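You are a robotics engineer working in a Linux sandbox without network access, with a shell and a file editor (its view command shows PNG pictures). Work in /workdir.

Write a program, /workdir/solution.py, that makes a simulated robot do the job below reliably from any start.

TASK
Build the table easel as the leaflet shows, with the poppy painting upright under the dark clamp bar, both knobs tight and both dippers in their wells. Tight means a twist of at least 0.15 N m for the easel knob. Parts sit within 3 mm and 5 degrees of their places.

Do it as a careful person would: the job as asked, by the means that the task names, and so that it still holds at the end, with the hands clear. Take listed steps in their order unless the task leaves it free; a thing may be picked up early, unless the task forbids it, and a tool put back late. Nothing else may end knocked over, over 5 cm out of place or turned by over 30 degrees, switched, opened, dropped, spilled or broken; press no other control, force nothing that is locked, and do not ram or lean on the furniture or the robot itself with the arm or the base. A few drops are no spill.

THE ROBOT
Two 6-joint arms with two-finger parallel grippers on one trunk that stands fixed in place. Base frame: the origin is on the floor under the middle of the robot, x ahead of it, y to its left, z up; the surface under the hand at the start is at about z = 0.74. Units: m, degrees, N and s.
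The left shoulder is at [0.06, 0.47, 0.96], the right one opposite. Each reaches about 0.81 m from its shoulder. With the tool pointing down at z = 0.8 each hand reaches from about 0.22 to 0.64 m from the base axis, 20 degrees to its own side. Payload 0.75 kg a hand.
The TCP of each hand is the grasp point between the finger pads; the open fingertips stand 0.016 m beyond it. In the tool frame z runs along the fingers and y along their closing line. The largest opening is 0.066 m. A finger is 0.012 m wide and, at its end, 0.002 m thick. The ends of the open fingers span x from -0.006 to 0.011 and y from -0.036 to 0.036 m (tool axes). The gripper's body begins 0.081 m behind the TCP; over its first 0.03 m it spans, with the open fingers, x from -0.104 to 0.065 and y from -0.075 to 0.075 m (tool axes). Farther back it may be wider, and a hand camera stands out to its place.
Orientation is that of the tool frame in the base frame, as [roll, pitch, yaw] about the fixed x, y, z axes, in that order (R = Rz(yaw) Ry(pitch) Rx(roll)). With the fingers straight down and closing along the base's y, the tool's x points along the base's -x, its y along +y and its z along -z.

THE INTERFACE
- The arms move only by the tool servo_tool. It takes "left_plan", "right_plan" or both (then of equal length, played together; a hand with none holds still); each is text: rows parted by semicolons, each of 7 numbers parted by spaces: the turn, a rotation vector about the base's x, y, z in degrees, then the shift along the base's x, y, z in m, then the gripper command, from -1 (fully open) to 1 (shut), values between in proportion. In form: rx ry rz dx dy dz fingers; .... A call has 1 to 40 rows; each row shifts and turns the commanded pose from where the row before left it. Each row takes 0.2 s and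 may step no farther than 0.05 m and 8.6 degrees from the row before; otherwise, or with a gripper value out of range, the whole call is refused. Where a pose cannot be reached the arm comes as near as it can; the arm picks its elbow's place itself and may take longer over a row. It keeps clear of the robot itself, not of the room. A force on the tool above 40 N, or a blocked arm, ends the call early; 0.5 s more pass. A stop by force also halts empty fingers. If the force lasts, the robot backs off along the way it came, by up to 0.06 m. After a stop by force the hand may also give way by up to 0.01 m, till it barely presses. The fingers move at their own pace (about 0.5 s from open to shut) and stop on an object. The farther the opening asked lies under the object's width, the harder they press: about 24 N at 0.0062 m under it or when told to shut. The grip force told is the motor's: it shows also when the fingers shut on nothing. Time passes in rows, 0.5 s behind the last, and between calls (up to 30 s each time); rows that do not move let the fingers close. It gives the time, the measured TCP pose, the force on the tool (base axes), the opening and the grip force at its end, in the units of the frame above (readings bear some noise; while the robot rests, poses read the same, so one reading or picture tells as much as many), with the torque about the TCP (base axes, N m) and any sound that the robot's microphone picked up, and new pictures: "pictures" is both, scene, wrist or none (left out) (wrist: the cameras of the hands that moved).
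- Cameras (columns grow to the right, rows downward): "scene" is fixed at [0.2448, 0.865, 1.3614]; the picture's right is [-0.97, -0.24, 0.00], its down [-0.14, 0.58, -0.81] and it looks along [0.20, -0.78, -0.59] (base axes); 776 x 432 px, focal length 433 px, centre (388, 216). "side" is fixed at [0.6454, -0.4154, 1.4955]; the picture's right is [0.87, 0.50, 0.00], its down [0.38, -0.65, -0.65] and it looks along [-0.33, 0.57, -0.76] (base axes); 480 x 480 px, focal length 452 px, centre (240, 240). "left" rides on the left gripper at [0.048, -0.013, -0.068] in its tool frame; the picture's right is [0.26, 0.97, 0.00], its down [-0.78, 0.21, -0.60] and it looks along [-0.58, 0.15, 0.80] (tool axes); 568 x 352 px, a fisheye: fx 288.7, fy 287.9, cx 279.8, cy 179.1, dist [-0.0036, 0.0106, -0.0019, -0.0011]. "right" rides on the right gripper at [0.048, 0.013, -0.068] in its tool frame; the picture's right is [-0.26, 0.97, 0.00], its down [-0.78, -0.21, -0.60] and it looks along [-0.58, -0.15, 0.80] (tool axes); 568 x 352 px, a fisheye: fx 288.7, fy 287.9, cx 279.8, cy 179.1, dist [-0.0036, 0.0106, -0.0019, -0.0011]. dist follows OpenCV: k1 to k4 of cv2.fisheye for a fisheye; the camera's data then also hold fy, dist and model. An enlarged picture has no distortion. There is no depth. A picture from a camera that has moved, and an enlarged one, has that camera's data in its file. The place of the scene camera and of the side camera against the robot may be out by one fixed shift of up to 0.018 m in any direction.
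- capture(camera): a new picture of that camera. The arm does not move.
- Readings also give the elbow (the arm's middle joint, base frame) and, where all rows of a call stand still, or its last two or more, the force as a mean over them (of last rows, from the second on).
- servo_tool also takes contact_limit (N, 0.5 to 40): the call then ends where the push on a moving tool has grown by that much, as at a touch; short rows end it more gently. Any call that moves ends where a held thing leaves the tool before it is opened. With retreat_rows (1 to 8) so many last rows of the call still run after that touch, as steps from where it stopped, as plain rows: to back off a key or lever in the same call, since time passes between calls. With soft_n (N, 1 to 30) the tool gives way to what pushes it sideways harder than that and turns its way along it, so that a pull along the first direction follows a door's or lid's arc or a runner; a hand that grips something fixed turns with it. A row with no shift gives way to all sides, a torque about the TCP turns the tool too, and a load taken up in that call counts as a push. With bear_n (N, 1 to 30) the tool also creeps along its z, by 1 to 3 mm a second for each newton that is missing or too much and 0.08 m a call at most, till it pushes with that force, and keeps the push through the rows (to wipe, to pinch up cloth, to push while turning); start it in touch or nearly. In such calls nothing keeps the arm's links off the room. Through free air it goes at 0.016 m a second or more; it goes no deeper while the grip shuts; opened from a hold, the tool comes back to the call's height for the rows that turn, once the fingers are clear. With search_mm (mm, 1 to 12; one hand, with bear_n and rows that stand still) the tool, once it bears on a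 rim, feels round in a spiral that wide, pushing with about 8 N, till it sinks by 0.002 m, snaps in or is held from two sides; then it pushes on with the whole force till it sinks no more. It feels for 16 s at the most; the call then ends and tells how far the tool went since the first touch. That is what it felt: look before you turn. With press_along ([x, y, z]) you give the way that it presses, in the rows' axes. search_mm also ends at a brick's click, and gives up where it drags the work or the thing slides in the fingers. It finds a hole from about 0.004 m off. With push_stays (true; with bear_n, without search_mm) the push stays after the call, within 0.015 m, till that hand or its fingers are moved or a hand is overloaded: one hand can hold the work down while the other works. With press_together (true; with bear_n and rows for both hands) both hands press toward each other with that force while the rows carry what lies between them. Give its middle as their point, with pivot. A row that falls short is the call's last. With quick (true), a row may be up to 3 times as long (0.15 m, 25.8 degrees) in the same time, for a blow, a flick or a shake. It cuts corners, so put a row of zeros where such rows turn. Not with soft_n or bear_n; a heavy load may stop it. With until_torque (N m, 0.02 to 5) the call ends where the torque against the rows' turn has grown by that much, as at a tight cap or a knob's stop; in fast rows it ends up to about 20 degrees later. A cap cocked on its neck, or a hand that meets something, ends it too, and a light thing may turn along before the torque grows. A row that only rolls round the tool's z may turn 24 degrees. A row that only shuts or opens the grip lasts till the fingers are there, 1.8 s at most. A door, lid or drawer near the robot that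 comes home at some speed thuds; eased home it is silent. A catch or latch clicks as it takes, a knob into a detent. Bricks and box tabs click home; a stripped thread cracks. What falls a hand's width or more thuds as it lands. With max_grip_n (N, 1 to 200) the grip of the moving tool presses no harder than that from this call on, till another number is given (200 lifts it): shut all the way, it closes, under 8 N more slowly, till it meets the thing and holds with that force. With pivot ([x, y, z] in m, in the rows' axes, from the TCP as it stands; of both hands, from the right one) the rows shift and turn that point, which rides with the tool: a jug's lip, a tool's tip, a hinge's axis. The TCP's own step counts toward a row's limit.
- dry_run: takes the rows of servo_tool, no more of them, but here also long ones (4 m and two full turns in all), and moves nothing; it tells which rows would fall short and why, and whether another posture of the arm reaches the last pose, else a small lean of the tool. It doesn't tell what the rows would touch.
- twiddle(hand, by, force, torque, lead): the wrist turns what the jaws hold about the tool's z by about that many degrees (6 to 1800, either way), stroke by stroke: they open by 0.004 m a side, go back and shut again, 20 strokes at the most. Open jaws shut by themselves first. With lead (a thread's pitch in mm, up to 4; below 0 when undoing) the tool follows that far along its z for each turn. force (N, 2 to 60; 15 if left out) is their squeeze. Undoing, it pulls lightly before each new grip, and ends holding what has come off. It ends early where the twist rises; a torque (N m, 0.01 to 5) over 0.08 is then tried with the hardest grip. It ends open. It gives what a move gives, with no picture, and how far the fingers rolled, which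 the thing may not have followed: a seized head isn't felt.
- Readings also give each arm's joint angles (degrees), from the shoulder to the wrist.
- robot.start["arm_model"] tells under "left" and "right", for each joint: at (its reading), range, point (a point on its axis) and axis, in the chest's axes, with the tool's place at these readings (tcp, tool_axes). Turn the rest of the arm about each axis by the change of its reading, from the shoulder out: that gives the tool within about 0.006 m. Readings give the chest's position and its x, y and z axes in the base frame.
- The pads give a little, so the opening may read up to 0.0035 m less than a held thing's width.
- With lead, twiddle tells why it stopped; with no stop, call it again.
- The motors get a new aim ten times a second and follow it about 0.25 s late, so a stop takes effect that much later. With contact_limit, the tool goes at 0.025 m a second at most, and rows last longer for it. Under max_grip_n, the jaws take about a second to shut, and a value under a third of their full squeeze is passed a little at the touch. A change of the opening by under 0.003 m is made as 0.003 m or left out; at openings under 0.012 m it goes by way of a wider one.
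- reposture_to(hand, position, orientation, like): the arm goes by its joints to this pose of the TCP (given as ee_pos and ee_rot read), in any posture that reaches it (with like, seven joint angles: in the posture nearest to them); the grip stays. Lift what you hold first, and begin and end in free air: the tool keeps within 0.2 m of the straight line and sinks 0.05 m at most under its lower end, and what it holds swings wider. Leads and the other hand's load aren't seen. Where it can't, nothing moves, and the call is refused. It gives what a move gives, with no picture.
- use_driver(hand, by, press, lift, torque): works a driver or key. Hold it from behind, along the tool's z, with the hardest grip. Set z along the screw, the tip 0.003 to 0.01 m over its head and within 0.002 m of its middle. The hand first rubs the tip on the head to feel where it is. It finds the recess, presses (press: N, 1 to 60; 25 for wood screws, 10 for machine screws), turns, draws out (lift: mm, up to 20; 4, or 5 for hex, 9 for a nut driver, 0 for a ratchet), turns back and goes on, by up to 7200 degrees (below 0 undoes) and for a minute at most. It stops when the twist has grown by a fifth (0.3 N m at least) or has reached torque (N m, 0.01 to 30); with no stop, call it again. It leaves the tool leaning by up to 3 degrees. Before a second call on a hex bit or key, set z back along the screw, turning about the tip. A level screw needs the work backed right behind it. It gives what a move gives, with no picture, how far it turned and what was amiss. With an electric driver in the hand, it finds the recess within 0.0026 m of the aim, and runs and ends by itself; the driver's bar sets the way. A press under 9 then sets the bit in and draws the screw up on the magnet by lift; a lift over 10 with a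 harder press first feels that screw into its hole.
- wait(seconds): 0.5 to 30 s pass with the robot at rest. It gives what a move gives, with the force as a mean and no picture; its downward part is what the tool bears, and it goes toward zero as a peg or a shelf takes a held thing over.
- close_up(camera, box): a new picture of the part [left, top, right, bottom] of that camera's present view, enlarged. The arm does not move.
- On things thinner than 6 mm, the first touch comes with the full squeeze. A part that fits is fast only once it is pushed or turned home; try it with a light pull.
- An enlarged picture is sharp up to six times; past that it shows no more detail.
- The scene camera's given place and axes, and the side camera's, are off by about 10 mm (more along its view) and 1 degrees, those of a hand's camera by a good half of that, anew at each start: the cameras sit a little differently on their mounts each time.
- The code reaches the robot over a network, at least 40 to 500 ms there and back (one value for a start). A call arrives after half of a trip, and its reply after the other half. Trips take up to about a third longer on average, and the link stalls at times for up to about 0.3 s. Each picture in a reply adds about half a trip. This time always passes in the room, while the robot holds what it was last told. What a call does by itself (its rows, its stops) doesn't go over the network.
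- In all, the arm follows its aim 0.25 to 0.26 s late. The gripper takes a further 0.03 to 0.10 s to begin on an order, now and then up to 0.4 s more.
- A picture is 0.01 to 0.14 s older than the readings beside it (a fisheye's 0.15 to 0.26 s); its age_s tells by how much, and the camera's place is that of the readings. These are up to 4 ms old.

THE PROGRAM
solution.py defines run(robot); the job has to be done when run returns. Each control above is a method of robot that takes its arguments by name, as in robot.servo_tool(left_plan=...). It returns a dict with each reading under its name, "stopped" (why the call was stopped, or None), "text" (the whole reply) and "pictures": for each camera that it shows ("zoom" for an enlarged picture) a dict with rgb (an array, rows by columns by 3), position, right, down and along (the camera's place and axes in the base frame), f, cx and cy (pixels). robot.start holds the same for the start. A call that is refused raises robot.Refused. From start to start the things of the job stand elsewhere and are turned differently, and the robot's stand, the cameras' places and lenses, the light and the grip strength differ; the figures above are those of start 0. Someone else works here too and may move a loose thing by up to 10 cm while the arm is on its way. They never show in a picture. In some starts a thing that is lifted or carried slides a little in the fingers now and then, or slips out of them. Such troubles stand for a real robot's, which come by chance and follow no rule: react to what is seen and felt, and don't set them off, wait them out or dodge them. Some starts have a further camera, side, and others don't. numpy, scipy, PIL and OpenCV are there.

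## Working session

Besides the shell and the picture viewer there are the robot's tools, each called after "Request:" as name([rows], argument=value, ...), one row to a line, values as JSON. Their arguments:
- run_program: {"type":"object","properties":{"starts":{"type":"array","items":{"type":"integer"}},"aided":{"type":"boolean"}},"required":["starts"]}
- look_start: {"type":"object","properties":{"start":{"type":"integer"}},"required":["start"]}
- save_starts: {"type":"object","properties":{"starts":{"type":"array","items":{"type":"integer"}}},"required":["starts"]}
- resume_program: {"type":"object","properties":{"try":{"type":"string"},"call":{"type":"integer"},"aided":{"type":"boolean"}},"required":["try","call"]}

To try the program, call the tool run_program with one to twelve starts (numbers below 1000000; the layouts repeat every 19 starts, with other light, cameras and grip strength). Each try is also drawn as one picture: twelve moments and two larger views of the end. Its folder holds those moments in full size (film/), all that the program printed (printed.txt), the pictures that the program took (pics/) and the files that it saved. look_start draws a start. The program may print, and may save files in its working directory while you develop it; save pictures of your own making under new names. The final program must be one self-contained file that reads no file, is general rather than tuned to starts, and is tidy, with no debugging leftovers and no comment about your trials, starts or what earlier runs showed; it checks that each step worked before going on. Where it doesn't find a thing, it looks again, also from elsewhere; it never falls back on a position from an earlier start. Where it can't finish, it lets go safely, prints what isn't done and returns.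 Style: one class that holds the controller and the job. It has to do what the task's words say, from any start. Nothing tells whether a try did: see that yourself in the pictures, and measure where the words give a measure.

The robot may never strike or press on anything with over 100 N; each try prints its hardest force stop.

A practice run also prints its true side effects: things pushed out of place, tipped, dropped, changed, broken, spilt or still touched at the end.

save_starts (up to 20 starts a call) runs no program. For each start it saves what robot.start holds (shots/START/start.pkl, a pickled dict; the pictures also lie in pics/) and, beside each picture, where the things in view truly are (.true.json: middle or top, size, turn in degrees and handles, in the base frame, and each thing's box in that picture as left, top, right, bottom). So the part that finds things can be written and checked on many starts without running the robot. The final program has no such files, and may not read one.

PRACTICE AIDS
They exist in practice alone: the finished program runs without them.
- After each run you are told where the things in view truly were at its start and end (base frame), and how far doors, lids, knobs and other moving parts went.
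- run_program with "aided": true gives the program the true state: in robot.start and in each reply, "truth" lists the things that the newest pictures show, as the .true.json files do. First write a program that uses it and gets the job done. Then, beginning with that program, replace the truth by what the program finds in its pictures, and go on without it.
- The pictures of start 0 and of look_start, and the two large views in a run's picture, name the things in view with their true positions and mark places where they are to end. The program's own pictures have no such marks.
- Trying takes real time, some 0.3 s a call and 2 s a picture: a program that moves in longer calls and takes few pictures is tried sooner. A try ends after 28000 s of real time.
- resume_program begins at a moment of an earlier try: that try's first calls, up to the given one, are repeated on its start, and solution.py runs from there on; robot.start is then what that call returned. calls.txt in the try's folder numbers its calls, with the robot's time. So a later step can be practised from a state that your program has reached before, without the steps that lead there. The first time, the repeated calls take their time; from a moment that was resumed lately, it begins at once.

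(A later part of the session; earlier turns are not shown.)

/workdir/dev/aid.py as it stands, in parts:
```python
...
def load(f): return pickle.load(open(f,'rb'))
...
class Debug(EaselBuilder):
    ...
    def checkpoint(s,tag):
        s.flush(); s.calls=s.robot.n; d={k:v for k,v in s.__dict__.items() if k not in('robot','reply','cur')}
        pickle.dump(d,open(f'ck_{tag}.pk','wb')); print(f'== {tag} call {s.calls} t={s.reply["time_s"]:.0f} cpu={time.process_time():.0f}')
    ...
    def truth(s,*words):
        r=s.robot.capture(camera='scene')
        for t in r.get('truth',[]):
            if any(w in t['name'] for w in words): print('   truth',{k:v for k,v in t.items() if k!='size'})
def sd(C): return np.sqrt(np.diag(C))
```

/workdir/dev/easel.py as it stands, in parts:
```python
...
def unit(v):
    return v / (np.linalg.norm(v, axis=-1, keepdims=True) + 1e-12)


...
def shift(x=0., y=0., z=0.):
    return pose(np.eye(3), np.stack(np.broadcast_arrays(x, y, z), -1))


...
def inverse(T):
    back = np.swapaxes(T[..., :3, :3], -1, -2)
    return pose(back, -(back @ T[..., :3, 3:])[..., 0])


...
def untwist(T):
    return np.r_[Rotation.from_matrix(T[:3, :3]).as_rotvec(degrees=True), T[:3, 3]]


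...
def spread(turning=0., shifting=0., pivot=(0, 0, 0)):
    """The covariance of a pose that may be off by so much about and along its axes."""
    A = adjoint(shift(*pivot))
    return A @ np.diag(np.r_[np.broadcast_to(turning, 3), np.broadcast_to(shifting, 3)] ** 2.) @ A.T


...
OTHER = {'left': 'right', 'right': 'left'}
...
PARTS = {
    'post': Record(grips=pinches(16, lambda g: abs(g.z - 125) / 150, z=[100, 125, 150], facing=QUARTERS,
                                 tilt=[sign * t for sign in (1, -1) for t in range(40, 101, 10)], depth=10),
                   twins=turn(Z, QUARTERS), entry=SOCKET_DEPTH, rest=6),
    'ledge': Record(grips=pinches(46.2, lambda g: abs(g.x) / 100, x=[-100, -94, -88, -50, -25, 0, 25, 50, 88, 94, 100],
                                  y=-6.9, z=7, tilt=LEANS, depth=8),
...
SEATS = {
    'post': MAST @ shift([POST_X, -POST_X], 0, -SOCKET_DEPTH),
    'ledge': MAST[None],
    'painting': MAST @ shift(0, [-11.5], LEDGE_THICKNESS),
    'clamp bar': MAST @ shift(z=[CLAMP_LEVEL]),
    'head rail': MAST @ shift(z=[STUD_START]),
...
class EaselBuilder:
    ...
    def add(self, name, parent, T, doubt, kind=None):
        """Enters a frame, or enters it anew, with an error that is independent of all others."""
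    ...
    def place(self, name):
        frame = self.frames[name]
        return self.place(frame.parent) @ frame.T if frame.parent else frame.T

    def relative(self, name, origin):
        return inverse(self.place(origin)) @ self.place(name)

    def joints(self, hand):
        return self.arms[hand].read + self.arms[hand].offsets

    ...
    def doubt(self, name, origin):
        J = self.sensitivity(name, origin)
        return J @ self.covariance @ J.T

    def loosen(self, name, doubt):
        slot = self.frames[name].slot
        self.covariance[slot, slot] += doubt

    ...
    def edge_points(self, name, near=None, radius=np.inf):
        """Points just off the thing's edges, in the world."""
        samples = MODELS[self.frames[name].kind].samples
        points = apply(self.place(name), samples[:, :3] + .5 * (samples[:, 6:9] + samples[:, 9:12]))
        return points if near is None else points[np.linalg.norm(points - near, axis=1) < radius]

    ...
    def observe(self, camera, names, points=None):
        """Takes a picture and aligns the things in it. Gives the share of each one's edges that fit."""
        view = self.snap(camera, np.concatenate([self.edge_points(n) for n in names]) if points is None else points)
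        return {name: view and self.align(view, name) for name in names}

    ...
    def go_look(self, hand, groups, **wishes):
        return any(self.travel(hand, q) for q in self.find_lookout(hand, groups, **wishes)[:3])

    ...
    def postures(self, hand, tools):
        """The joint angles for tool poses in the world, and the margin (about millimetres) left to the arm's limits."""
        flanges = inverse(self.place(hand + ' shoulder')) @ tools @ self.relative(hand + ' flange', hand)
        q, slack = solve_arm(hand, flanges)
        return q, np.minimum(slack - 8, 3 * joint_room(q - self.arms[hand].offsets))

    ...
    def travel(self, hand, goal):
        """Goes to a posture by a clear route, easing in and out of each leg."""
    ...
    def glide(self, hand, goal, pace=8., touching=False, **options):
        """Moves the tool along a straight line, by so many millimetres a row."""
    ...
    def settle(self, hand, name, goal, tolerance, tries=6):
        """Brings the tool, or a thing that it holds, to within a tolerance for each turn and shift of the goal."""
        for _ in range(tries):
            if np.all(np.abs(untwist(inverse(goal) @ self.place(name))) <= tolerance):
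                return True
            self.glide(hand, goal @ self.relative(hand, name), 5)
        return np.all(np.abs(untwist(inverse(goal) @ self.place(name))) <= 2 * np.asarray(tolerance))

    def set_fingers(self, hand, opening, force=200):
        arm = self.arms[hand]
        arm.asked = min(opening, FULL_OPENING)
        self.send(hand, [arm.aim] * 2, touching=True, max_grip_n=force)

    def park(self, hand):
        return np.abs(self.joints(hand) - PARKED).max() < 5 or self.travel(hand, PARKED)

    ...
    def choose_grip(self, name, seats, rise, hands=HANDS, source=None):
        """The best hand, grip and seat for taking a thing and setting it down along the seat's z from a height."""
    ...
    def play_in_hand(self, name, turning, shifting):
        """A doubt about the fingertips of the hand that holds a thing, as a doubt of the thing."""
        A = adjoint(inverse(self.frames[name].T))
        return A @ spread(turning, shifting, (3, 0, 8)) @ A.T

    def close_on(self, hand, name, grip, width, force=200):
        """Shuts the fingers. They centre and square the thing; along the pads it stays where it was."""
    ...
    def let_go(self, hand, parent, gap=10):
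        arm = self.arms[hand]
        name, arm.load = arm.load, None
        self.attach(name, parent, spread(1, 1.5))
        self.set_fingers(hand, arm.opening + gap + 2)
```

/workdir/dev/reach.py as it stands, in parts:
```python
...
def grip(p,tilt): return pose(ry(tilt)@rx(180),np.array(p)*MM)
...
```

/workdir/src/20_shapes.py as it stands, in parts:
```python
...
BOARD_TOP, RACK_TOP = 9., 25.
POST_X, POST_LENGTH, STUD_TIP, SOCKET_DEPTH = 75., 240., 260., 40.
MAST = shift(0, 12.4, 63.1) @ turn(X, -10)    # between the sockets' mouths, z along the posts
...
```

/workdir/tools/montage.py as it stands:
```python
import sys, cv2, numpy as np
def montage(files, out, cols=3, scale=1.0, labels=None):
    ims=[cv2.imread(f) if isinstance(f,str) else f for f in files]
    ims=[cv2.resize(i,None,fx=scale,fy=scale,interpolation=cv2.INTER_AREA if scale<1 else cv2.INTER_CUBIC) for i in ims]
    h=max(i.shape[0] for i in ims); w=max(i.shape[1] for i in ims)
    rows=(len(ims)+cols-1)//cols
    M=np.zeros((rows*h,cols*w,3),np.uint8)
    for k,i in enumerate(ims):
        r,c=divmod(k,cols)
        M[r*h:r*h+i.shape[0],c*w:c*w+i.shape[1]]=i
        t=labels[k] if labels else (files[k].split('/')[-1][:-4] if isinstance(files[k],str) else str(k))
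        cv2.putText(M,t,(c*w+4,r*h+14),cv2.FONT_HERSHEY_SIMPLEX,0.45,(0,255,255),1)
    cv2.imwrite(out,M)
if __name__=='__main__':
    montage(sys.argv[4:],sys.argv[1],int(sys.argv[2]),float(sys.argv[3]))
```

```bash
cd /workdir; cat src/55_looking.py src/60_motion.py src/70_handling.py
```

```text
    def edge_points(self, name, near=None, radius=np.inf):
        """Points just off the thing's edges, in the world."""
        samples = MODELS[self.frames[name].kind].samples
        points = apply(self.place(name), samples[:, :3] + .5 * (samples[:, 6:9] + samples[:, 9:12]))
        return points if near is None else points[np.linalg.norm(points - near, axis=1) < radius]

    def shown(self, camera, points, eye=None, solids=None):
        eye = self.place(camera + ' camera') if eye is None else eye
        solids = self.all_solids() if solids is None else solids
        return in_frame(self.lenses[camera], apply(inverse(eye), points)) & ~hidden(points, eye[:3, 3], solids)

    def snap(self, camera, points=None, border=15):
        """A picture, enlarged round the points if they fill only a part of it. None if they are not in view."""
        lens, box = self.lenses[camera], None
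        if points is not None:
            seen = apply(inverse(self.place(camera + ' camera')), points[self.shown(camera, points)])
            if len(seen) < 8:
                return None
            uv, size = pixels(lens, seen), np.array(lens['rgb'].shape[1::-1])
            half = np.maximum(np.ptp(uv, axis=0) / 2 + border * lens['f'] / np.linalg.norm(seen, axis=1).mean(), 30)
            middle = (uv.min(0) + uv.max(0)) / 2
            if (half / size).max() < .3:
                box = [int(side) for side in (*np.maximum(middle - half, 0), *np.minimum(middle + half, size))]
        self.note(self.robot.wait(seconds=.5))
        reply = self.robot.close_up(camera=camera, box=box) if box else self.robot.capture(camera=camera)
        return self.view(camera, reply['pictures']['zoom' if box else camera])

    def observe(self, camera, names, points=None):
        """Takes a picture and aligns the things in it. Gives the share of each one's edges that fit."""
        view = self.snap(camera, np.concatenate([self.edge_points(n) for n in names]) if points is None else points)
        return {name: view and self.align(view, name) for name in names}

    def find_lookout(self, hand, groups, across=None, avoid=None, distance=(200, 330), eagerness=1.):
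        """A posture from which the hand's camera sees each group of points, at right angles to across if given."""
        points, count = np.concatenate(groups), 3000
        aims = turn(Z, self.random.uniform(0, 360, count)) @ turn(Y, self.random.uniform(100, 175, count))
        eyes = (shift(*(points.min(0) + points.max(0)) / 2) @ aims @ shift(z=-self.random.uniform(*distance, count))
                @ turn(Z, self.random.uniform(0, 360, count)) @ turn(X, self.random.uniform(-18, 5, count)))
        q, margin = self.postures(hand, eyes @ self.relative(hand, hand + ' camera'))
        cost = eagerness * np.abs(q - self.joints(hand)) @ [2, 2, 2, 1, 1, .5] / 600 + self.random.uniform(0, .1, count)
        if across is not None:
            cost += (eyes[:, :3, 2] @ across) ** 2
        best = [i for i in np.argsort(cost) if margin[i] > 10][:120]
        best = np.array(best, int)[self.room(hand, q[best], avoid=avoid) > 22][:40]
        others, own = self.all_solids(but=self.own_frames(hand)), self.hand_solids(hand)
        for i in best:
            solids = np.concatenate([others, carried(eyes[i] @ self.relative(hand, hand + ' camera'), own)])
            cost[i] -= sum(np.sqrt(self.shown(hand, group[::1 + len(group) // 40], eyes[i], solids).mean())
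                           for group in groups) * 3 / len(groups)
        return q[best[np.argsort(cost[best])]]

    def go_look(self, hand, groups, **wishes):
        return any(self.travel(hand, q) for q in self.find_lookout(hand, groups, **wishes)[:3])

    # ------------------------------------------------------------ planning moves

    def postures(self, hand, tools):
        """The joint angles for tool poses in the world, and the margin (about millimetres) left to the arm's limits."""
        flanges = inverse(self.place(hand + ' shoulder')) @ tools @ self.relative(hand + ' flange', hand)
        q, slack = solve_arm(hand, flanges)
        return q, np.minimum(slack - 8, 3 * joint_room(q - self.arms[hand].offsets))

    def tool_at(self, hand, q):
        return self.place(hand + ' shoulder') @ links(hand, q)[3] @ self.relative(hand, hand + ' flange')

    def own_frames(self, hand):
        return [name for name in self.frames if hand in self.lineage(name)]

    def hand_solids(self, hand, opening=None):
        """The gripper in the tool's frame: with the given opening and empty, or as it is and with its load."""
        arm = self.arms[hand]
        half = (arm.opening if opening is None else opening) / 2
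        parts = [(np.eye(4), hand + ' palm'), (shift(y=half), 'finger+'), (shift(y=-half), 'finger-')]
        if arm.load and opening is None:
            parts.append((self.frames[arm.load].T, self.frames[arm.load].kind))
        return np.concatenate([carried(T, MODELS[kind].solids) for T, kind in parts])

    def obstacles(self, but):
        return np.concatenate([self.all_solids(but), self.keep_out])

    def room(self, hand, q, avoid=None):
        """The clearance of the arm and its load in each posture."""
        moving = np.concatenate([carried(self.tool_at(hand, q), self.hand_solids(hand)), self.arm_solids(hand, q)[:, 1:]], 1)
        fixed = self.obstacles(self.own_frames(hand))
        return clearance(moving, fixed if avoid is None else np.concatenate([fixed, avoid]))

    def between(self, hand, start, goal, spacing):
        """Postures from one to the other, so close that no point of the hand moves much more than the spacing."""
        corners = apply(self.tool_at(hand, np.linspace(start, goal, 8)), 130 * np.r_[np.eye(3), -np.eye(3)])
        length = np.linalg.norm(np.diff(corners, axis=0), axis=2).sum(0).max()
        return np.linspace(start, goal, int(max(length / spacing, np.abs(goal - start).max() * 2 / spacing)) + 2)

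    def route(self, hand, goal, margin=20.):
        """Waypoints to the goal that keep clear of everything and hold a load as level as at the ends."""
        ends = np.array([self.joints(hand), goal])
        end_room, end_places = self.room(hand, ends), self.tool_at(hand, ends)[:, :3, 3]
        load = self.arms[hand].load
        up = self.frames[load].T[:3, 2] if load else np.zeros(3)
        lowest = np.cos(np.arccos(np.clip(self.tool_at(hand, ends)[:, 2, :3] @ up, -1, 1)).max() + 25 * DEG)

        def allowed(q):
            tools = self.tool_at(hand, q)
            away = np.linalg.norm(tools[:, None, :3, 3] - end_places, axis=2)
            need = np.minimum(margin, (end_room - 2 + .12 * away).min(1))
            return (self.room(hand, q) >= need) & (tools[:, 2, :3] @ up >= lowest)

        def passable(start, end):
            q = self.between(hand, start, end, 14)
            return allowed(q[::4]).all() and allowed(q).all()

        if passable(*ends):
            return list(ends)
        share = np.clip(self.random.uniform(-.3, 1.3, (400, 1)), 0, 1)
        stray = self.random.normal([0, -.6, -.2, 0, 0, 0], 1, (400, 6)) * self.random.uniform(.3, 1.5, (400, 1))
        vias = ends[0] + share * (ends[1] - ends[0]) + stray * [14, 18, 14, 25, 18, 25]
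        vias = vias[(joint_room(vias - self.arms[hand].offsets) > 0) & (vias[:, 2] > 36)]
        vias = vias[allowed(vias)]
        detour = np.linalg.norm((vias[:, None] - ends) * [2, 2, 2, 1, 1, .7], axis=2).sum(1)
        trees = [[ends[0]]], [[ends[1]]]
        for via in vias[np.argsort(detour)][:90]:
            reached = [next((path + [via] for path in tree[:1] + sorted(tree[1:], key=lambda p: np.abs(p[-1] - via).sum())[:2]
                             if passable(path[-1], via)), None) for tree in trees]
            if all(reached):
                return reached[0] + reached[1][-2::-1]
            for tree, path in zip(trees, reached):
                tree += [path] if path else []
        return None

    # ------------------------------------------------------------ moving

    def send(self, hand, aims, touching=False, **options):
        """Plays joint aims as rows. In free air, whatever lag friction does not explain is taken as the aim's own
        error and so made good by the next move. Tells whether all rows ran."""
        arm, complete = self.arms[hand], True
        for start in range(0, len(aims), 40):
            tools = links(hand, np.array([arm.aim, *aims[start:start + 40]]))[3]
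            rows = [np.r_[step_between(a, b) / [1, 1, 1, 1000, 1000, 1000], 1 - 2 * arm.asked / FULL_OPENING]
                    for a, b in zip(tools, tools[1:])]
            plan = '; '.join(' '.join(f'{value:.6f}' for value in row) for row in rows)
            reply = self.note(self.robot.servo_tool(**{hand + '_plan': plan}, **options))
            arm.aim = aims[start:start + 40][-1]
            complete = not reply['stopped'] and 'as far as the arm can' not in reply['text']
            if not complete:
                arm.aim = arm.read + np.mean(dead_band(hand, arm.read), 0)
                break
        if not touching:
            arm.aim = arm.read + np.clip(arm.aim - arm.read, *dead_band(hand, arm.read))
        return complete

    def follow(self, hand, path, touching=False, **options):
        """Goes through the postures, one a row, with the aim of each joint ahead by its friction."""
        arm, aims = self.arms[hand], []
        path = np.asarray(path) - arm.offsets
        lead = np.clip(arm.aim - arm.read, *dead_band(hand, arm.read))
        ahead = path[np.minimum(np.arange(len(path) - 1) + 3, len(path) - 1)]
        for here, there, change in zip(path, path[1:], ahead - path[:-1]):
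            low, high = dead_band(hand, here)
            before, lead = lead, np.where(change > .05, high, np.where(change < -.05, low, lead))
            if not aims and np.abs(lead - before).max() > .4:
                aims.append(here + lead)
            aims.append(there + lead)
        while True:
            chain = np.array([arm.aim, *aims])
            tools = links(hand, chain)[3]
            steps = np.array([step_between(a, b) for a, b in zip(tools, tools[1:])])
            long = np.flatnonzero((np.linalg.norm(steps[:, :3], axis=1) > 8.4) | (np.linalg.norm(steps[:, 3:], axis=1) > 48))
            if not len(long):
                return self.send(hand, aims, touching, **options)
            aims = list(np.insert(aims, long, (chain[long] + chain[long + 1]) / 2, 0))

    def travel(self, hand, goal):
        """Goes to a posture by a clear route, easing in and out of each leg."""
        for _ in range(3):
            waypoints = self.route(hand, goal) or self.route(hand, goal, 10.)
            if waypoints is None:
                return False
            path = [waypoints[0]]
            for start, end in zip(waypoints, waypoints[1:]):
                fine, k = self.between(hand, start, end, 2), 0
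                while k < len(fine) - 1:
                    k = min(k + int(min(14 if self.arms[hand].load else 18, 3 + min(k, len(fine) - k) / 2)), len(fine) - 1)
                    path.append(fine[k])
            if self.follow(hand, path + [goal]):
                return True
        return False

    def glide(self, hand, goal, pace=8., touching=False, **options):
        """Moves the tool along a straight line, by so many millimetres a row."""
        start = self.place(hand)
        step = step_between(start, goal)
        rows = int(max(np.linalg.norm(step[3:]), 3 * np.linalg.norm(step[:3])) / pace) + 1
        path, margin = self.postures(hand, np.array([blend(start, goal, share) for share in np.linspace(0, 1, rows + 1)]))
        if margin[1:].min() < min(margin[0], -5) - 1 or np.abs(np.diff(path, axis=0)).max() > 45:
            return False
        return self.follow(hand, path, touching, **options)

    def settle(self, hand, name, goal, tolerance, tries=6):
        """Brings the tool, or a thing that it holds, to within a tolerance for each turn and shift of the goal."""
        for _ in range(tries):
            if np.all(np.abs(untwist(inverse(goal) @ self.place(name))) <= tolerance):
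                return True
            self.glide(hand, goal @ self.relative(hand, name), 5)
        return np.all(np.abs(untwist(inverse(goal) @ self.place(name))) <= 2 * np.asarray(tolerance))

    def set_fingers(self, hand, opening, force=200):
        arm = self.arms[hand]
        arm.asked = min(opening, FULL_OPENING)
        self.send(hand, [arm.aim] * 2, touching=True, max_grip_n=force)

    def park(self, hand):
        return np.abs(self.joints(hand) - PARKED).max() < 5 or self.travel(hand, PARKED)

    # ------------------------------------------------------------ handling

    def reach_along(self, hand, tools):
        """The least margin over each run of tool poses (first axis); below zero where the wrist would flip."""
        q, margin = self.postures(hand, tools)
        return np.minimum(margin.min(0), 70 - np.abs(np.diff(q, axis=0)).max((0, -1)))

    def gripper_room(self, hand, tools, opening, fixed):
        return clearance(carried(tools, self.hand_solids(hand, min(opening, FULL_OPENING))), fixed, 12.).min()

    def choose_grip(self, name, seats, rise, hands=HANDS, source=None):
        """The best hand, grip and seat for taking a thing and setting it down along the seat's z from a height."""
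        kind = self.frames[name].kind
        grips, source = PARTS[kind].grips, self.place(name) if source is None else source
        heights, backs = np.linspace(rise, 0, 5), shift(z=[-55, -25, 0])
        takes, options = source @ grips.poses, []
        for hand in hands:
            taking = self.reach_along(hand, np.r_[takes @ backs[:, None], [shift(z=50) @ takes]])
            usable = np.flatnonzero(taking > 0)
            puts = seats[:, None] @ shift(z=heights)[:, None, None] @ grips.poses[usable]
            margin = np.minimum(self.reach_along(hand, np.r_[puts, puts[-1:] @ backs[0]]), taking[usable])
            options += [(min(margin[s, g], 40) / 30 - grips.costs[usable[g]], hand, usable[g], s) for s, g in np.argwhere(margin > 0)]
        arms = HANDS + tuple(n for hand in HANDS for n in self.own_frames(hand))
        others, body, best, taking = self.obstacles(arms + (name,)), MODELS[kind].solids, None, {}
        for merit, hand, g, s in sorted(options, reverse=True)[:1500]:
            if best and best.merit > merit + 1:
                break
            grip, width = grips.poses[g], grips.widths[g]
            if (hand, g) not in taking:
                taking[hand, g] = self.gripper_room(hand, takes[g] @ backs, width + 16, np.r_[others, carried(source, body)])
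            room = taking[hand, g]
            if room > 2:
                room = min(room, self.gripper_room(hand, np.r_[seats[s] @ shift(z=heights) @ grip, seats[s] @ grip @ backs], width + 8, others))
            if room > 2 and (not best or merit + min(room, 7) / 7 > best.merit):
                best = Record(merit=merit + min(room, 7) / 7, hand=hand, grip=grip, width=width, seat=seats[s], room=room)
        return best

    def play_in_hand(self, name, turning, shifting):
        """A doubt about the fingertips of the hand that holds a thing, as a doubt of the thing."""
        A = adjoint(inverse(self.frames[name].T))
        return A @ spread(turning, shifting, (3, 0, 8)) @ A.T

    def close_on(self, hand, name, grip, width, force=200):
        """Shuts the fingers. They centre and square the thing; along the pads it stays where it was."""
        arm = self.arms[hand]
        off = untwist(self.relative(name, hand) @ grip) * [0, 1, 0, 1, 0, 1]
        self.set_fingers(hand, 0, force)
        if not max(width - 6, .8) < arm.opening < width + 3:
            return False
        arm.load = name
        self.add(name, hand, twist(off) @ inverse(grip), np.zeros((6, 6)))
        self.loosen(name, self.play_in_hand(name, [1.5, 2, 1.5], [1.5, .5, 1.5]))
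        return True

    def let_go(self, hand, parent, gap=10):
        arm = self.arms[hand]
        name, arm.load = arm.load, None
        self.attach(name, parent, spread(1, 1.5))
        self.set_fingers(hand, arm.opening + gap + 2)
```

```bash
cd /workdir; cat dev/aid.py; cat solution.py; cat tools/build.sh; ls runs/013_start11 | head -50; tail -5 runs/013_start11/calls.txt; head -5 runs/013_start11/calls.txt
```

```text
import pickle,sys,time,os,glob
os.environ.setdefault('OMP_NUM_THREADS','1'); os.environ.setdefault('OPENBLAS_NUM_THREADS','1')
from easel import *
np.set_printoptions(suppress=True,precision=2,linewidth=200)
cv2.setNumThreads(1)
def load(f): return pickle.load(open(f,'rb'))
def truth_poses(truth):
    out={};n={}
    for t in truth:
        m=t['name']
        if 'centre' not in t or 'size' not in t: continue
        c=np.array(t['centre'])*1000; fl=lambda z,*o: shift(c[0],c[1],z)@turn(Z,t.get('yaw',0))@shift(*o)
        if 'base' in m: k,T='base',fl(740)
        elif 'board' in m: k,T=('right board' if t['size'][2]>.03 else 'left board'),fl(740)
        elif 'post' in m: k,T='post',fl(c[2])@turn(X,-90)@shift(z=-130)
        elif 'head' in m: k,T='head rail',fl(c[2]-7)
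        elif 'ledge' in m: k,T='ledge',fl(c[2]-11,0,7,0)
        elif 'clamp' in m: k,T='clamp bar',fl(c[2])@turn(X,-t['tilt'])@shift(0,4,-6.3)
        elif 'knob' in m: k,T='knob',fl(c[2]-9)
        elif 'dipper' in m: k,T='dipper',fl(c[2]-20)
        elif 'poppy' in m: k,T='painting',fl(c[2]-75)
        else: continue
        n[k]=n.get(k,0)+1
        out[k+(' %d'%n[k] if k in('post','knob','dipper') else '')]=(k,T)
    return out
def seed_truth(b,truth,noise=0):
    for name,(k,T) in truth_poses(truth).items():
        d=spread([0,0,2],[5,5,0]) if 'board' in k or k=='base' else spread([2,1,1],[4,.3,4],(0,0,130)) [[1,0,2,3,4,5]][:,[1,0,2,3,4,5]]*0+spread([.2,1.5,.3],[4,.3,4],(0,0,130)) if k=='post' else spread([6 if k=='clamp bar' else .5,.3,2],[4,4,.4+2*(k=='clamp bar')])
        if noise: T=T@twist(b.random.multivariate_normal(np.zeros(6),d)*noise)
        b.add(name,'table',inverse(b.place('table'))@T,d,k)
def draw(b,v,names,scale=1.):
    im=cv2.resize(cv2.cvtColor(v.picture['rgb'],cv2.COLOR_RGB2BGR),None,fx=scale,fy=scale,interpolation=cv2.INTER_CUBIC)
    for n in names:
        l=b.outline_in(v,n)
        if not len(l.uv): continue
        off,st=edges_across(v.tones,l,4); hit=(st*np.exp(-.5*(off/np.maximum(.25*l.scale,.8)[:,None])**2)).max(1)>.2
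        for u,h in zip(l.uv,hit): cv2.circle(im,tuple(int(x) for x in (u*scale-.5)*16),20,(0,220,0) if h else (0,0,255),-1,cv2.LINE_AA,4)
    return im
sys.path.insert(0,'/workdir/tools')
from montage import montage
COL=[(255,0,0),(0,160,0),(0,0,255),(200,0,200),(0,160,200),(0,0,0)]
def plot(series,xl,yl,w=250,h=220,title='',gx=1,gy=.5,lines=False):
    im=np.full((h,w,3),255,np.uint8); f=lambda x,y:(int((x-xl[0])/(xl[1]-xl[0])*w),int(h-(y-yl[0])/(yl[1]-yl[0])*h))
    for x in np.arange(np.ceil(xl[0]/gx),xl[1]/gx)*gx: cv2.line(im,f(x,yl[0]),f(x,yl[1]),(220,)*3 if x else (150,)*3)
    for y in np.arange(np.ceil(yl[0]/gy),yl[1]/gy)*gy: cv2.line(im,f(xl[0],y),f(xl[1],y),(220,)*3 if y else (150,)*3)
    for k,(xs,ys) in enumerate(series):
        p=[f(x,y) for x,y in zip(xs,ys)]
        for a in p: cv2.circle(im,a,2,COL[k%6],-1)
        if lines and p: cv2.polylines(im,[np.array(p)],False,COL[k%6])
    cv2.putText(im,title,(3,12),0,.4,(0,0,0)); cv2.rectangle(im,(0,0),(w-1,h-1),(0,0,0)); return im
class Counter:
    def __init__(s,robot,n=0): s.r=robot; s.n=n; s.start=robot.start; s.Refused=robot.Refused
    def __getattr__(s,k):
        f=getattr(s.r,k)
        def g(**kw):
            r=f(**kw); s.n+=1
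            if r.get('stopped') or 'as far as' in r['text']: print('  !! call',s.n,k,r.get('stopped'),[l for l in r['text'].split('\n') if ':' not in l[:22] or 'as far as' in l])
            return r
        return g
class Debug(EaselBuilder):
    keep=True
    def __init__(s,robot,ckpt=None):
        if ckpt:
            s.__dict__.update(load(ckpt)); s.robot=Counter(robot,s.calls); s.note(robot.start)
        else: super().__init__(Counter(robot))
        s.cur=None
    def checkpoint(s,tag):
        s.flush(); s.calls=s.robot.n; d={k:v for k,v in s.__dict__.items() if k not in('robot','reply','cur')}
        pickle.dump(d,open(f'ck_{tag}.pk','wb')); print(f'== {tag} call {s.calls} t={s.reply["time_s"]:.0f} cpu={time.process_time():.0f}')
    def flush(s):
        if s.cur and s.keep:
            v,im,tags=s.cur
            for i,t in enumerate(tags): cv2.putText(im,t,(3,26+12*i),0,.4,(0,0,255))
            cv2.imwrite('v%04d_%s.jpg'%(v.n,v.camera),im)
        s.cur=None
    def view(s,camera,picture):
        s.flush(); v=super().view(camera,picture); v.n=s.robot.n; s.cur=(v,cv2.cvtColor(picture['rgb'],cv2.COLOR_RGB2BGR),[]); return v
    def align(s,v,name,*a,**k):
        r=super().align(v,name,*a,**k)
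        if s.cur and s.cur[0] is v and r is not None and s.keep:
            s.cur[2].append('%s %.2f'%(name,r)); l=s.outline_in(v,name)
            for u in l.uv: cv2.circle(s.cur[1],tuple(int(x) for x in (u-.5)*16),16,(0,220,0) if r>=.6 else (0,0,255),-1,cv2.LINE_AA,4)
        return r
    def truth(s,*words):
        r=s.robot.capture(camera='scene')
        for t in r.get('truth',[]):
            if any(w in t['name'] for w in words): print('   truth',{k:v for k,v in t.items() if k!='size'})
def sd(C): return np.sqrt(np.diag(C))
import sys; sys.path.insert(0,'/workdir/dev')
from aid import *
def run(robot):
    b=Debug(robot,'/workdir/runs/012_start11/ck_surveyed.pk')
    f=lambda d:[x and round(float(x),1) for x in d.values()]
    for name,seat in (('post 2',SEATS['post'][0]),('post 1',SEATS['post'][1])):
        part=PARTS['post']
        p=b.choose_grip(name,b.place('base')@seat@part.twins,part.entry+30); h=p.hand; o=OTHER[h]
        print(name,h,p.merit,p.room,untwist(p.grip)); seat=inverse(b.place('base'))@p.seat
        b.set_fingers(h,p.width+16)
        print(b.travel(h,b.postures(h,b.place(name)@p.grip@shift(z=-55))[0]),f(b.observe(h,[name,'left board'])))
        b.glide(h,b.place(name)@p.grip@shift(z=-20)); b.settle(h,h,b.place(name)@p.grip@shift(z=-15),[1,1,1,2,1.5,4])
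        n=b.robot.n; print(b.settle(h,h,b.place(name)@p.grip,[.7,.7,.7,1.5,1,1.5]),b.robot.n-n,f(b.observe(h,[name])),untwist(b.relative(name,h)@p.grip))
        print(b.close_on(h,name,p.grip,p.width),b.arms[h].opening,b.reply[h+'_grasp_force'])
        b.glide(h,shift(z=50)@b.place(h))
        print(f(b.observe(h,[name])),untwist(b.relative(name,h)@p.grip))
        at=lambda z:b.place('base')@seat@shift(z=z)
        print(b.travel(h,b.postures(h,at(part.entry+25)@b.relative(h,name))[0]),b.joints(h))
        for k in range(2):
            foot=b.place(name)[:3,3]; ray=None if k==0 else unit(np.cross(Z,np.cross(b.place(o+' camera')[:3,2],Z)))
            print('look',b.go_look(o,[b.edge_points(name,foot,60),b.edge_points('base',foot,60)],across=ray),f(b.observe(o,['base',name])),untwist(b.relative(name,h)@p.grip),sd(b.doubt(name,'base')))
        b.checkpoint('hover'+name[-1])
        n=b.robot.n; print(b.settle(h,name,at(part.entry+5),[.5,.5,.8,.7,.7,3]),b.robot.n-n,untwist(inverse(at(0))@b.place(name)))
        for z in (part.entry+1,part.entry-3,part.entry-7,part.entry-15,part.entry-25,0,-5,-10):
            b.glide(h,at(z)@b.relative(h,name),3,touching=True); print(z,untwist(inverse(at(0))@b.place(name)),b.reply[h+'_force'])
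        b.loosen('base',spread([0,0,1],[2,2,0])); b.loosen(name,b.play_in_hand(name,2,2))
        print(f(b.observe(o,['base',name])),untwist(inverse(at(0))@b.place(name)),untwist(b.relative(name,h)@p.grip))
        b.glide(h,b.place(h),touching=True)
        b.let_go(h,'base'); b.glide(h,b.place(h)@shift(z=-55))
        print(f(b.observe(o,['base',name])),untwist(inverse(at(0))@b.place(name))); b.truth('post','base')
        b.park(o)
    b.park(h); b.checkpoint('posts')
#!/bin/bash
cat /workdir/src/[0-9]*.py > /workdir/dev/easel.py
calls.txt
ck_hover1.pk
ck_hover2.pk
ck_posts.pk
film
film.png
pics
printed.txt
solution.py
v0090_left.jpg
v0096_left.jpg
v0100_left.jpg
v0104_right.jpg
v0107_right.jpg
v0119_right.jpg
v0124_right.jpg
v0131_left.jpg
v0137_left.jpg
v0141_left.jpg
v0145_right.jpg
v0148_right.jpg
v0161_right.jpg
v0166_right.jpg
165 333.3 s wait
166 333.4 s capture
167 333.6 s capture
168 340.2 s servo_tool
169 345.3 s servo_tool
1 1.0 s servo_tool
2 2.1 s wait
3 2.2 s capture
4 3.5 s servo_tool
5 4.6 s wait
```

```bash
cd /workdir; ls runs/013_start11/film runs/013_start11/pics | head -30; ls view; cat tools/montage.py; python3 -c "
import json,glob
for t in json.load(open(glob.glob('shots/11/pics/*scene.true.json')[0])): print(t)
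"
```

```text
runs/013_start11/film:
00_0s.png
01_17s.png
02_47s.png
03_61s.png
04_91s.png
05_124s.png
06_164s.png
07_207s.png
08_243s.png
09_259s.png
10_314s.png
11_345s.png

runs/013_start11/pics:
106_zoom.json
106_zoom.png
111_left.json
111_left.png
117_left.json
117_left.png
122_left.json
122_left.png
127_right.json
127_right.png
130_right.json
130_right.png
143_right.json
143_right.png
149_right.json
a.png
b.png
scenes.png
import sys, cv2, numpy as np
def montage(files, out, cols=3, scale=1.0, labels=None):
    ims=[cv2.imread(f) if isinstance(f,str) else f for f in files]
    ims=[cv2.resize(i,None,fx=scale,fy=scale,interpolation=cv2.INTER_AREA if scale<1 else cv2.INTER_CUBIC) for i in ims]
    h=max(i.shape[0] for i in ims); w=max(i.shape[1] for i in ims)
    rows=(len(ims)+cols-1)//cols
    M=np.zeros((rows*h,cols*w,3),np.uint8)
    for k,i in enumerate(ims):
        r,c=divmod(k,cols)
        M[r*h:r*h+i.shape[0],c*w:c*w+i.shape[1]]=i
        t=labels[k] if labels else (files[k].split('/')[-1][:-4] if isinstance(files[k],str) else str(k))
        cv2.putText(M,t,(c*w+4,r*h+14),cv2.FONT_HERSHEY_SIMPLEX,0.45,(0,255,255),1)
    cv2.imwrite(out,M)
if __name__=='__main__':
    montage(sys.argv[4:],sys.argv[1],int(sys.argv[2]),float(sys.argv[3]))
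time_s
things
```

View /workdir/start0/pics/000_scene.png

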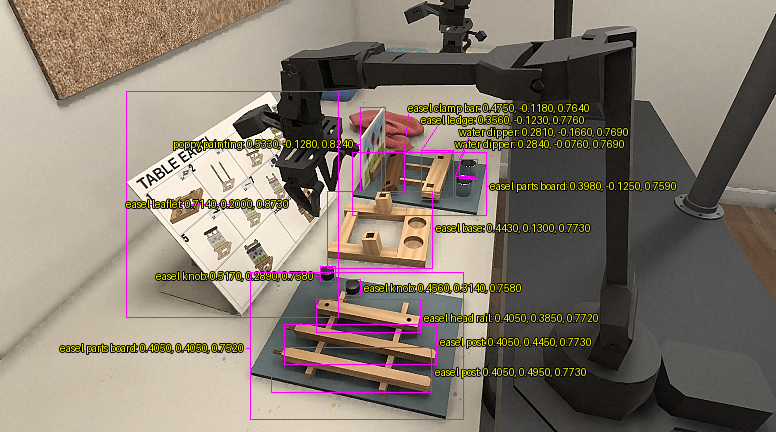

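View /workdir/runs/013_start11/film/11_345s.png

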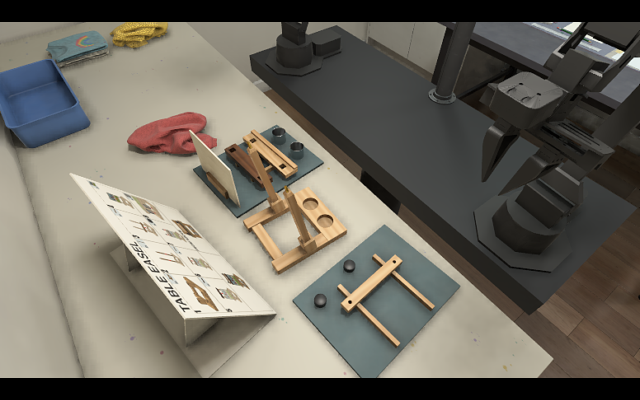

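```bash
cd /workdir; cat dev/layouts.py; python3 -c "
import json,glob
for t in json.load(open(glob.glob('shots/11/pics/*scene.true.json')[0]))['things']: print(t)
"; cat runs/013_start11/printed.txt | tail -30
```

```text
import json
from lab import *
def truth(i):
    T={}
    for c in ['scene','side','left','right']:
        try:
            for t in json.load(open(f'/workdir/shots/{i}/pics/000_{c}.true.json'))['things']: T[(t['name'],tuple(t['centre']))]=t
        except FileNotFoundError: pass
    L=list(T.values())
    if not any('board' in t['name'] and t['size'][2]<.03 for t in L):
        h=[t for t in L if 'head' in t['name']][0]; c=np.array(h['centre'])+rz(h['yaw'])@[0,.02,0]
        L.append(dict(name='easel parts board',centre=[c[0],c[1],.752],size=[.24,.32,.025],yaw=h['yaw']-90))
    return L
{'name': 'easel base', 'centre': [0.45, 0.095, 0.773], 'size': [0.182, 0.21, 0.066], 'yaw': -92.0, 'tilt': 0, 'foot_top_z': [0.74, 0.806], 'box': [295, 200, 421, 307]}
{'name': 'easel post', 'centre': [0.389, 0.451, 0.773], 'size': [0.016, 0.016, 0.26], 'yaw': -85.0, 'tilt': 90, 'foot_top_z': [0.765, 0.781], 'box': [447, 310, 544, 411]}
{'name': 'water dipper', 'centre': [0.289, -0.127, 0.769], 'size': [0.043, 0.042, 0.04], 'yaw': -85.0, 'tilt': 0, 'foot_top_z': [0.749, 0.789], 'box': [351, 145, 369, 167]}
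{'name': 'easel post', 'centre': [0.394, 0.401, 0.773], 'size': [0.016, 0.016, 0.26], 'yaw': -85.0, 'tilt': 90, 'foot_top_z': [0.765, 0.781], 'box': [426, 293, 523, 388]}
{'name': 'water dipper', 'centre': [0.297, -0.217, 0.769], 'size': [0.043, 0.042, 0.04], 'yaw': -85.0, 'tilt': 0, 'foot_top_z': [0.749, 0.789], 'box': [330, 128, 347, 149]}
{'name': 'easel ledge', 'centre': [0.366, -0.165, 0.776], 'size': [0.22, 0.046, 0.022], 'yaw': -85.0, 'tilt': 0, 'foot_top_z': [0.765, 0.787], 'box': [294, 130, 361, 190]}
{'name': 'poppy painting', 'centre': [0.542, -0.15, 0.824], 'size': [0.2, 0.004, 0.15], 'yaw': -85.0, 'tilt': 0, 'foot_top_z': [0.749, 0.899], 'box': [229, 131, 292, 226]}
{'name': 'easel clamp bar', 'centre': [0.444, -0.159, 0.771], 'size': [0.19, 0.04, 0.027], 'yaw': -85.0, 'tilt': 0, 'foot_top_z': [0.758, 0.785], 'box': [272, 147, 331, 202]}
{'name': 'easel head rail', 'centre': [0.399, 0.342, 0.772], 'size': [0.184, 0.024, 0.014], 'yaw': 5.0, 'tilt': 0, 'foot_top_z': [0.765, 0.779], 'box': [413, 282, 488, 353]}
{'name': 'easel knob', 'centre': [0.41, 0.272, 0.758], 'size': [0.028, 0.028, 0.018], 'yaw': 39.0, 'tilt': 0, 'foot_top_z': [0.749, 0.767], 'box': [416, 288, 431, 304]}
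{'name': 'easel knob', 'centre': [0.519, 0.3, 0.758], 'size': [0.028, 0.028, 0.018], 'yaw': -159.0, 'tilt': 0, 'foot_top_z': [0.749, 0.767], 'box': [381, 330, 396, 347]}
{'name': 'easel parts board', 'centre': [0.408, -0.162, 0.759], 'size': [0.24, 0.32, 0.039], 'yaw': -85.0, 'tilt': 0, 'foot_top_z': [0.74, 0.779], 'box': [234, 125, 393, 239]}
{'name': 'easel parts board', 'centre': [0.397, 0.361, 0.752], 'size': [0.24, 0.32, 0.025], 'yaw': -85.0, 'tilt': 0, 'foot_top_z': [0.74, 0.765], 'box': [354, 245, 559, 432]}
-10 [ 1.66  0.15  0.3  -1.81  4.85  3.82] [-1.0, 1.8, 10.5]
[0.9, 1.0] [-0.72 -0.37  0.83 -0.13 -0.16  2.46] [-0.85  2.24 -0.88  1.79 -0.47 -0.37]
[1.0, 1.0] [-0.26 -0.25  1.06 -0.35 -0.8   3.07]
   truth {'name': 'easel base', 'centre': [0.45, 0.095, 0.773], 'yaw': -92.0, 'tilt': 0, 'foot_top_z': [0.74, 0.806]}
   truth {'name': 'easel post', 'centre': [0.389, 0.451, 0.773], 'yaw': -85.0, 'tilt': 90, 'foot_top_z': [0.765, 0.781]}
   truth {'name': 'easel post', 'centre': [0.478, 0.019, 0.896], 'yaw': 178.0, 'tilt': 11, 'foot_top_z': [0.766, 1.026]}
post 1 left 2.333333333333333 7.999999999999943 [-69.28  69.28  69.28  -0.    -6.   128.  ]
True [0.9, 0.9]
True 1 [1.0] [ 0.18  0.05  0.22  0.42 -0.66  0.72]
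True 15.100000000000001 21.5
[1.0] [0.33 0.06 0.13 0.24 0.12 0.05]
True [  52.4    22.84  115.27 -114.18   56.77  141.51]
look True [1.0, 0.9] [ 0.2  -0.18  0.2   0.55  0.17  0.36] [0.29 0.22 0.9  0.7  0.88 0.58]
look True [0.9, 0.9] [ 0.12 -0.21  0.21  0.61  0.17  0.34] [0.16 0.18 0.78 0.51 0.45 0.41]
== hover1 call 148 t=311 cpu=2
True 3 [-0.05 -0.14 -0.03 -0.04  0.55 44.04]
41.0 [-0.05  0.14  0.21 -1.52  0.01 41.54] [0.5, -0.4, 1.8]
37.0 [ 0.06  0.29  0.33 -1.61 -0.31 38.08] [-0.2, 0.3, 2.8]
33.0 [ 0.05  0.17  0.19 -0.92  0.19 34.51] [0.0, -0.4, 2.9]
25.0 [ 0.27 -0.11  0.21 -0.65  0.04 28.51] [1.7, -1.7, 3.0]
15.0 [ 0.13 -0.02  0.16 -1.16 -0.6  18.39] [0.1, -0.1, 3.0]
0 [ 0.31  0.31  0.28 -0.95  1.07  4.  ] [-3.3, 4.9, 3.8]
-5 [ 0.82  0.42 -0.08 -0.8   1.67  3.85] [0.4, -0.9, 6.9]
-10 [ 1.45 -0.19  0.14 -0.16  2.96  3.79] [2.2, 1.6, 11.1]
[0.9, 0.8] [ 0.72  0.96  0.02 -2.85  1.22  3.96] [0.37 0.51 1.42 0.35 0.17 0.36]
[0.9, 0.8] [-0.15  1.06 -0.04 -3.06  1.08  4.47]
   truth {'name': 'easel base', 'centre': [0.45, 0.095, 0.773], 'yaw': -92.0, 'tilt': 0, 'foot_top_z': [0.74, 0.806]}
   truth {'name': 'easel post', 'centre': [0.482, 0.169, 0.896], 'yaw': -92.0, 'tilt': 11, 'foot_top_z': [0.766, 1.026]}
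   truth {'name': 'easel post', 'centre': [0.478, 0.019, 0.896], 'yaw': 178.0, 'tilt': 11, 'foot_top_z': [0.766, 1.026]}
== posts call 169 t=345 cpu=2
```

```bash
cd /workdir; sed -i 's/POST_X, POST_LENGTH, STUD_TIP, SOCKET_DEPTH = 75., 240., 260., 40./POST_X, POST_LENGTH, STUD_TIP, SOCKET_DEPTH = 75., 240., 260., 36./' src/20_shapes.py; tools/build.sh
cat > dev/exp.py <<'EOF'
from aid import *
f=lambda d:[x and round(float(x),1) for x in d.values()]
def take(b,name,p,board):
    h=p.hand
    b.set_fingers(h,p.width+16)
    print('pre',b.travel(h,b.postures(h,b.place(name)@p.grip@shift(z=-55))[0]),f(b.observe(h,[name,board],b.edge_points(name))))
    b.glide(h,b.place(name)@p.grip@shift(z=-25)); b.settle(h,h,b.place(name)@p.grip@shift(z=-18),[1,1,1,2,1.5,4])
    n=b.robot.n; print('at',b.settle(h,h,b.place(name)@p.grip,[.7,.7,.7,1.5,1,1.5]),b.robot.n-n,f(b.observe(h,[name])),untwist(b.relative(name,h)@p.grip))
    print('close',b.close_on(h,name,p.grip,p.width),b.arms[h].opening,b.reply[h+'_grasp_force'])
    b.glide(h,shift(z=50)@b.place(h))
    b.loosen(name,b.play_in_hand(name,[1,4,1],0))
    print('lifted',f(b.observe(h,[name])),untwist(b.relative(name,h)@p.grip))
EOF
cat > solution.py <<'EOF'
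import sys; sys.path.insert(0,'/workdir/dev')
from exp import *
def run(robot):
    b=Debug(robot,'/workdir/runs/013_start11/ck_posts.pk')
    for n,s in (('post 2',0),('post 1',1)): b.add(n,'base',SEATS['post'][s],spread([.5,.5,.8],.4))
    name='ledge'; part=PARTS[name]; seat=SEATS[name][0]
    p=b.choose_grip(name,b.place('base')@seat@part.twins,part.entry+20); h=p.hand; o=OTHER[h]
    print(name,h,p.merit,p.room,untwist(p.grip),p.grip[:3,2])
    take(b,name,p,'right board')
    at=lambda z:b.place('base')@seat@shift(z=z)
    print(b.travel(h,b.postures(h,at(part.entry+18)@b.relative(h,name))[0]),b.joints(h))
    b.loosen(name,b.play_in_hand(name,[1,3,1],0))
    print('own',f(b.observe(h,[name,'post 1','post 2'])),untwist(b.relative(name,h)@p.grip))
    for k in range(2):
        tip=at(part.entry)[:3,3]; ray=None if k==0 else unit(np.cross(Z,np.cross(b.place(o+' camera')[:3,2],Z)))
        G=[b.edge_points(name),b.edge_points('post 1',tip,110),b.edge_points('post 2',tip,110)]
        print('look',b.go_look(o,G,across=ray),f(b.observe(o,['post 1','post 2',name],np.concatenate(G))),untwist(b.relative(name,h)@p.grip),sd(b.doubt(name,'post 1')))
    b.checkpoint('hover')
    for n,s in (('post 2',0),('post 1',1)): print(n,untwist(inverse(SEATS['post'][s])@b.frames[n].T))
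    n=b.robot.n; print(b.settle(h,name,at(part.entry+5),[.8,.8,.5,1.2,1.2,3]),b.robot.n-n,untwist(inverse(at(0))@b.place(name)))
    for z in (part.entry-4,part.entry-14,part.entry-22,part.entry-30,part.entry-45,150,120,90,60,30,10,0,-5):
        b.glide(h,at(z)@b.relative(h,name),4,touching=True); print(z,untwist(inverse(at(0))@b.place(name)),b.reply[h+'_force'],b.reply[h+'_ft_torque'])
        if z in (part.entry-30,90,-5):
            b.loosen(name,b.play_in_hand(name,[1,3,1],1)); print('  own',f(b.observe(h,[name])),untwist(b.relative(name,h)@p.grip))
    b.glide(h,b.place(h),touching=True)
    b.let_go(h,'base'); b.glide(h,b.place(h)@shift(z=-55))
    print(f(b.observe(h,['base',name])),untwist(inverse(at(0))@b.place(name))); b.truth('ledge','base')
    b.park(o); b.park(h); b.checkpoint('ledge')
EOF
```

```text
(no output)
```

Request:
resume_program(try="013_start11", call=169, aided=true)

```text
start 11: the program ran to its end; ended at 436 s after 52 calls; force stops 0; side effects: none; picture: runs/014_start11/film.png
truly, at the start (base frame, m): easel base middle [0.45, 0.095, 0.773], turned -92.0 degrees; easel post middle [0.389, 0.451, 0.773], turned -85.0 degrees; water dipper middle [0.289, -0.127, 0.769], turned -85.0 degrees; easel post middle [0.394, 0.401, 0.773], turned -85.0 degrees; water dipper middle [0.297, -0.217, 0.769], turned -85.0 degrees; easel ledge middle [0.366, -0.165, 0.776], turned -85.0 degrees; poppy painting middle [0.542, -0.15, 0.824], turned -85.0 degrees; easel clamp bar middle [0.444, -0.159, 0.771], turned -85.0 degrees; easel head rail middle [0.399, 0.342, 0.772], turned 5.0 degrees; easel knob middle [0.41, 0.272, 0.758], turned 39.0 degrees; easel knob middle [0.519, 0.3, 0.758], turned -159.0 degrees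; easel parts board middle [0.408, -0.162, 0.759], turned -85.0 degrees; easel parts board middle [0.397, 0.361, 0.752], turned -85.0 degrees
truly, at the end (base frame, m): easel base middle [0.449, 0.095, 0.773], turned -91.0 degrees; easel post middle [0.481, 0.169, 0.896], turned -91.0 degrees; water dipper middle [0.289, -0.127, 0.769], turned -85.0 degrees; easel post middle [0.477, 0.019, 0.896], turned 178.0 degrees; water dipper middle [0.297, -0.217, 0.769], turned -85.0 degrees; easel ledge middle [0.457, 0.094, 0.815], turned -92.0 degrees; poppy painting middle [0.542, -0.15, 0.824], turned -85.0 degrees; easel clamp bar middle [0.444, -0.159, 0.771], turned -85.0 degrees; easel head rail middle [0.399, 0.342, 0.772], turned 5.0 degrees; easel knob middle [0.41, 0.272, 0.758], turned 39.0 degrees; easel knob middle [0.519, 0.301, 0.758], turned -159.0 degrees; easel parts board middle [0.397, 0.361, 0.752], turned -85.0 degrees
ledge left 0.9734656277701149 4.599999999999966 [ 171.67   -0.     54.13 -107.05   -6.9    11.83] [ 0.57 -0.   -0.82]
pre True [1.0, None]
at True 1 [1.0] [-0.03 -0.12  0.43  0.98  0.56 -0.87]
close True 45.400000000000006 21.7
lifted [1.0] [-1.11  1.14 -0.01  1.29 -0.08 -0.97]
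True [ 18.61  28.46  56.16  35.21  91.59 112.8 ]
own [1.0, None, None] [-1.23  0.8  -0.04  1.36 -0.02 -0.95]
look True [0.9, 0.8, 0.9] [-0.11  0.43  0.65  1.4   0.02 -1.  ] [0.4  0.39 0.68 1.78 1.12 0.41]
look True [0.9, 0.8, 0.9] [-0.12  0.42  0.68  1.41 -0.01 -1.01] [0.34 0.25 0.65 0.88 1.01 0.36]
== hover call 193 t=391 cpu=1
post 2 [-0.45 -0.01  0.02 -0.01 -0.01  0.04]
post 1 [-0.49 -0.01  0.19 -0.1  -0.13  0.05]
True 1 [ -0.51  -0.04   0.08   0.06   1.01 226.96]
220.0 [ -0.24  -0.13  -0.24   0.07   1.   219.68] [11.4, -3.5, 1.0] [0.23, 0.1, -0.07]
210.0 [ -0.32  -0.13  -0.11  -0.22   0.74 209.96] [10.0, -3.2, 0.3] [0.17, 0.11, -0.04]
202.0 [ -0.3   -0.05  -0.19   0.17   0.76 201.54] [10.8, -2.5, 0.2] [0.25, 0.09, -0.11]
194.0 [ -0.23  -0.02  -0.2    0.57   1.23 193.48] [11.1, -2.9, 0.4] [0.2, 0.09, -0.09]
  own [1.0] [-0.28  0.78  0.41  1.33  0.09 -0.82]
179.0 [ -0.14  -0.31   0.     0.4    0.97 179.23] [9.8, -3.1, -1.3] [0.12, 0.15, -0.07]
150 [ -0.03  -0.14  -0.08  -0.02  -0.44 149.96] [2.1, 0.4, 2.2] [0.23, 0.06, -0.09]
120 [  0.27  -0.45  -0.07  -0.12  -2.01 123.73] [0.9, -0.2, 2.2] [0.16, 0.08, 0.03]
90 [ 0.2  -0.64 -0.01 -0.53 -1.99 94.72] [2.2, 0.4, 0.8] [0.14, 0.08, 0.04]
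  own [1.0] [-0.5   0.61  0.2   1.24  0.12 -0.69]
60 [ 0.24 -0.61  0.14  0.36 -1.6  63.69] [-0.6, 0.0, 1.6] [0.14, 0.02, 0.12]
30 [ 0.19 -1.01  0.14 -0.47 -1.28 35.11] [2.9, -0.1, 1.8] [0.07, 0.07, 0.16]
10 [ 0.22 -0.95  0.41 -1.07 -1.48 15.04] [-0.6, 0.7, 1.7] [0.1, 0.03, 0.19]
0 [ 0.99 -0.75 -0.02  0.23 -0.43  6.9 ] [-3.6, 2.2, 1.8] [0.03, 0.14, 0.01]
-5 [ 0.5  -0.55 -0.03  0.61 -1.29  1.34] [-4.1, 2.9, 1.7] [-0.1, 0.05, 0.03]
  own [0.9] [-0.63  0.2  -0.02  1.4   0.09 -0.82]
[0.8, 1.0] [ 0.33 -0.48  0.02  0.77 -0.3   0.6 ]
   truth {'name': 'easel base', 'centre': [0.449, 0.095, 0.773], 'yaw': -91.0, 'tilt': 0, 'foot_top_z': [0.74, 0.806]}
   truth {'name': 'easel ledge', 'centre': [0.457, 0.094, 0.815], 'yaw': -92.0, 'tilt': 10, 'foot_top_z': [0.8, 0.83]}
== ledge call 221 t=436 cpu=2
```

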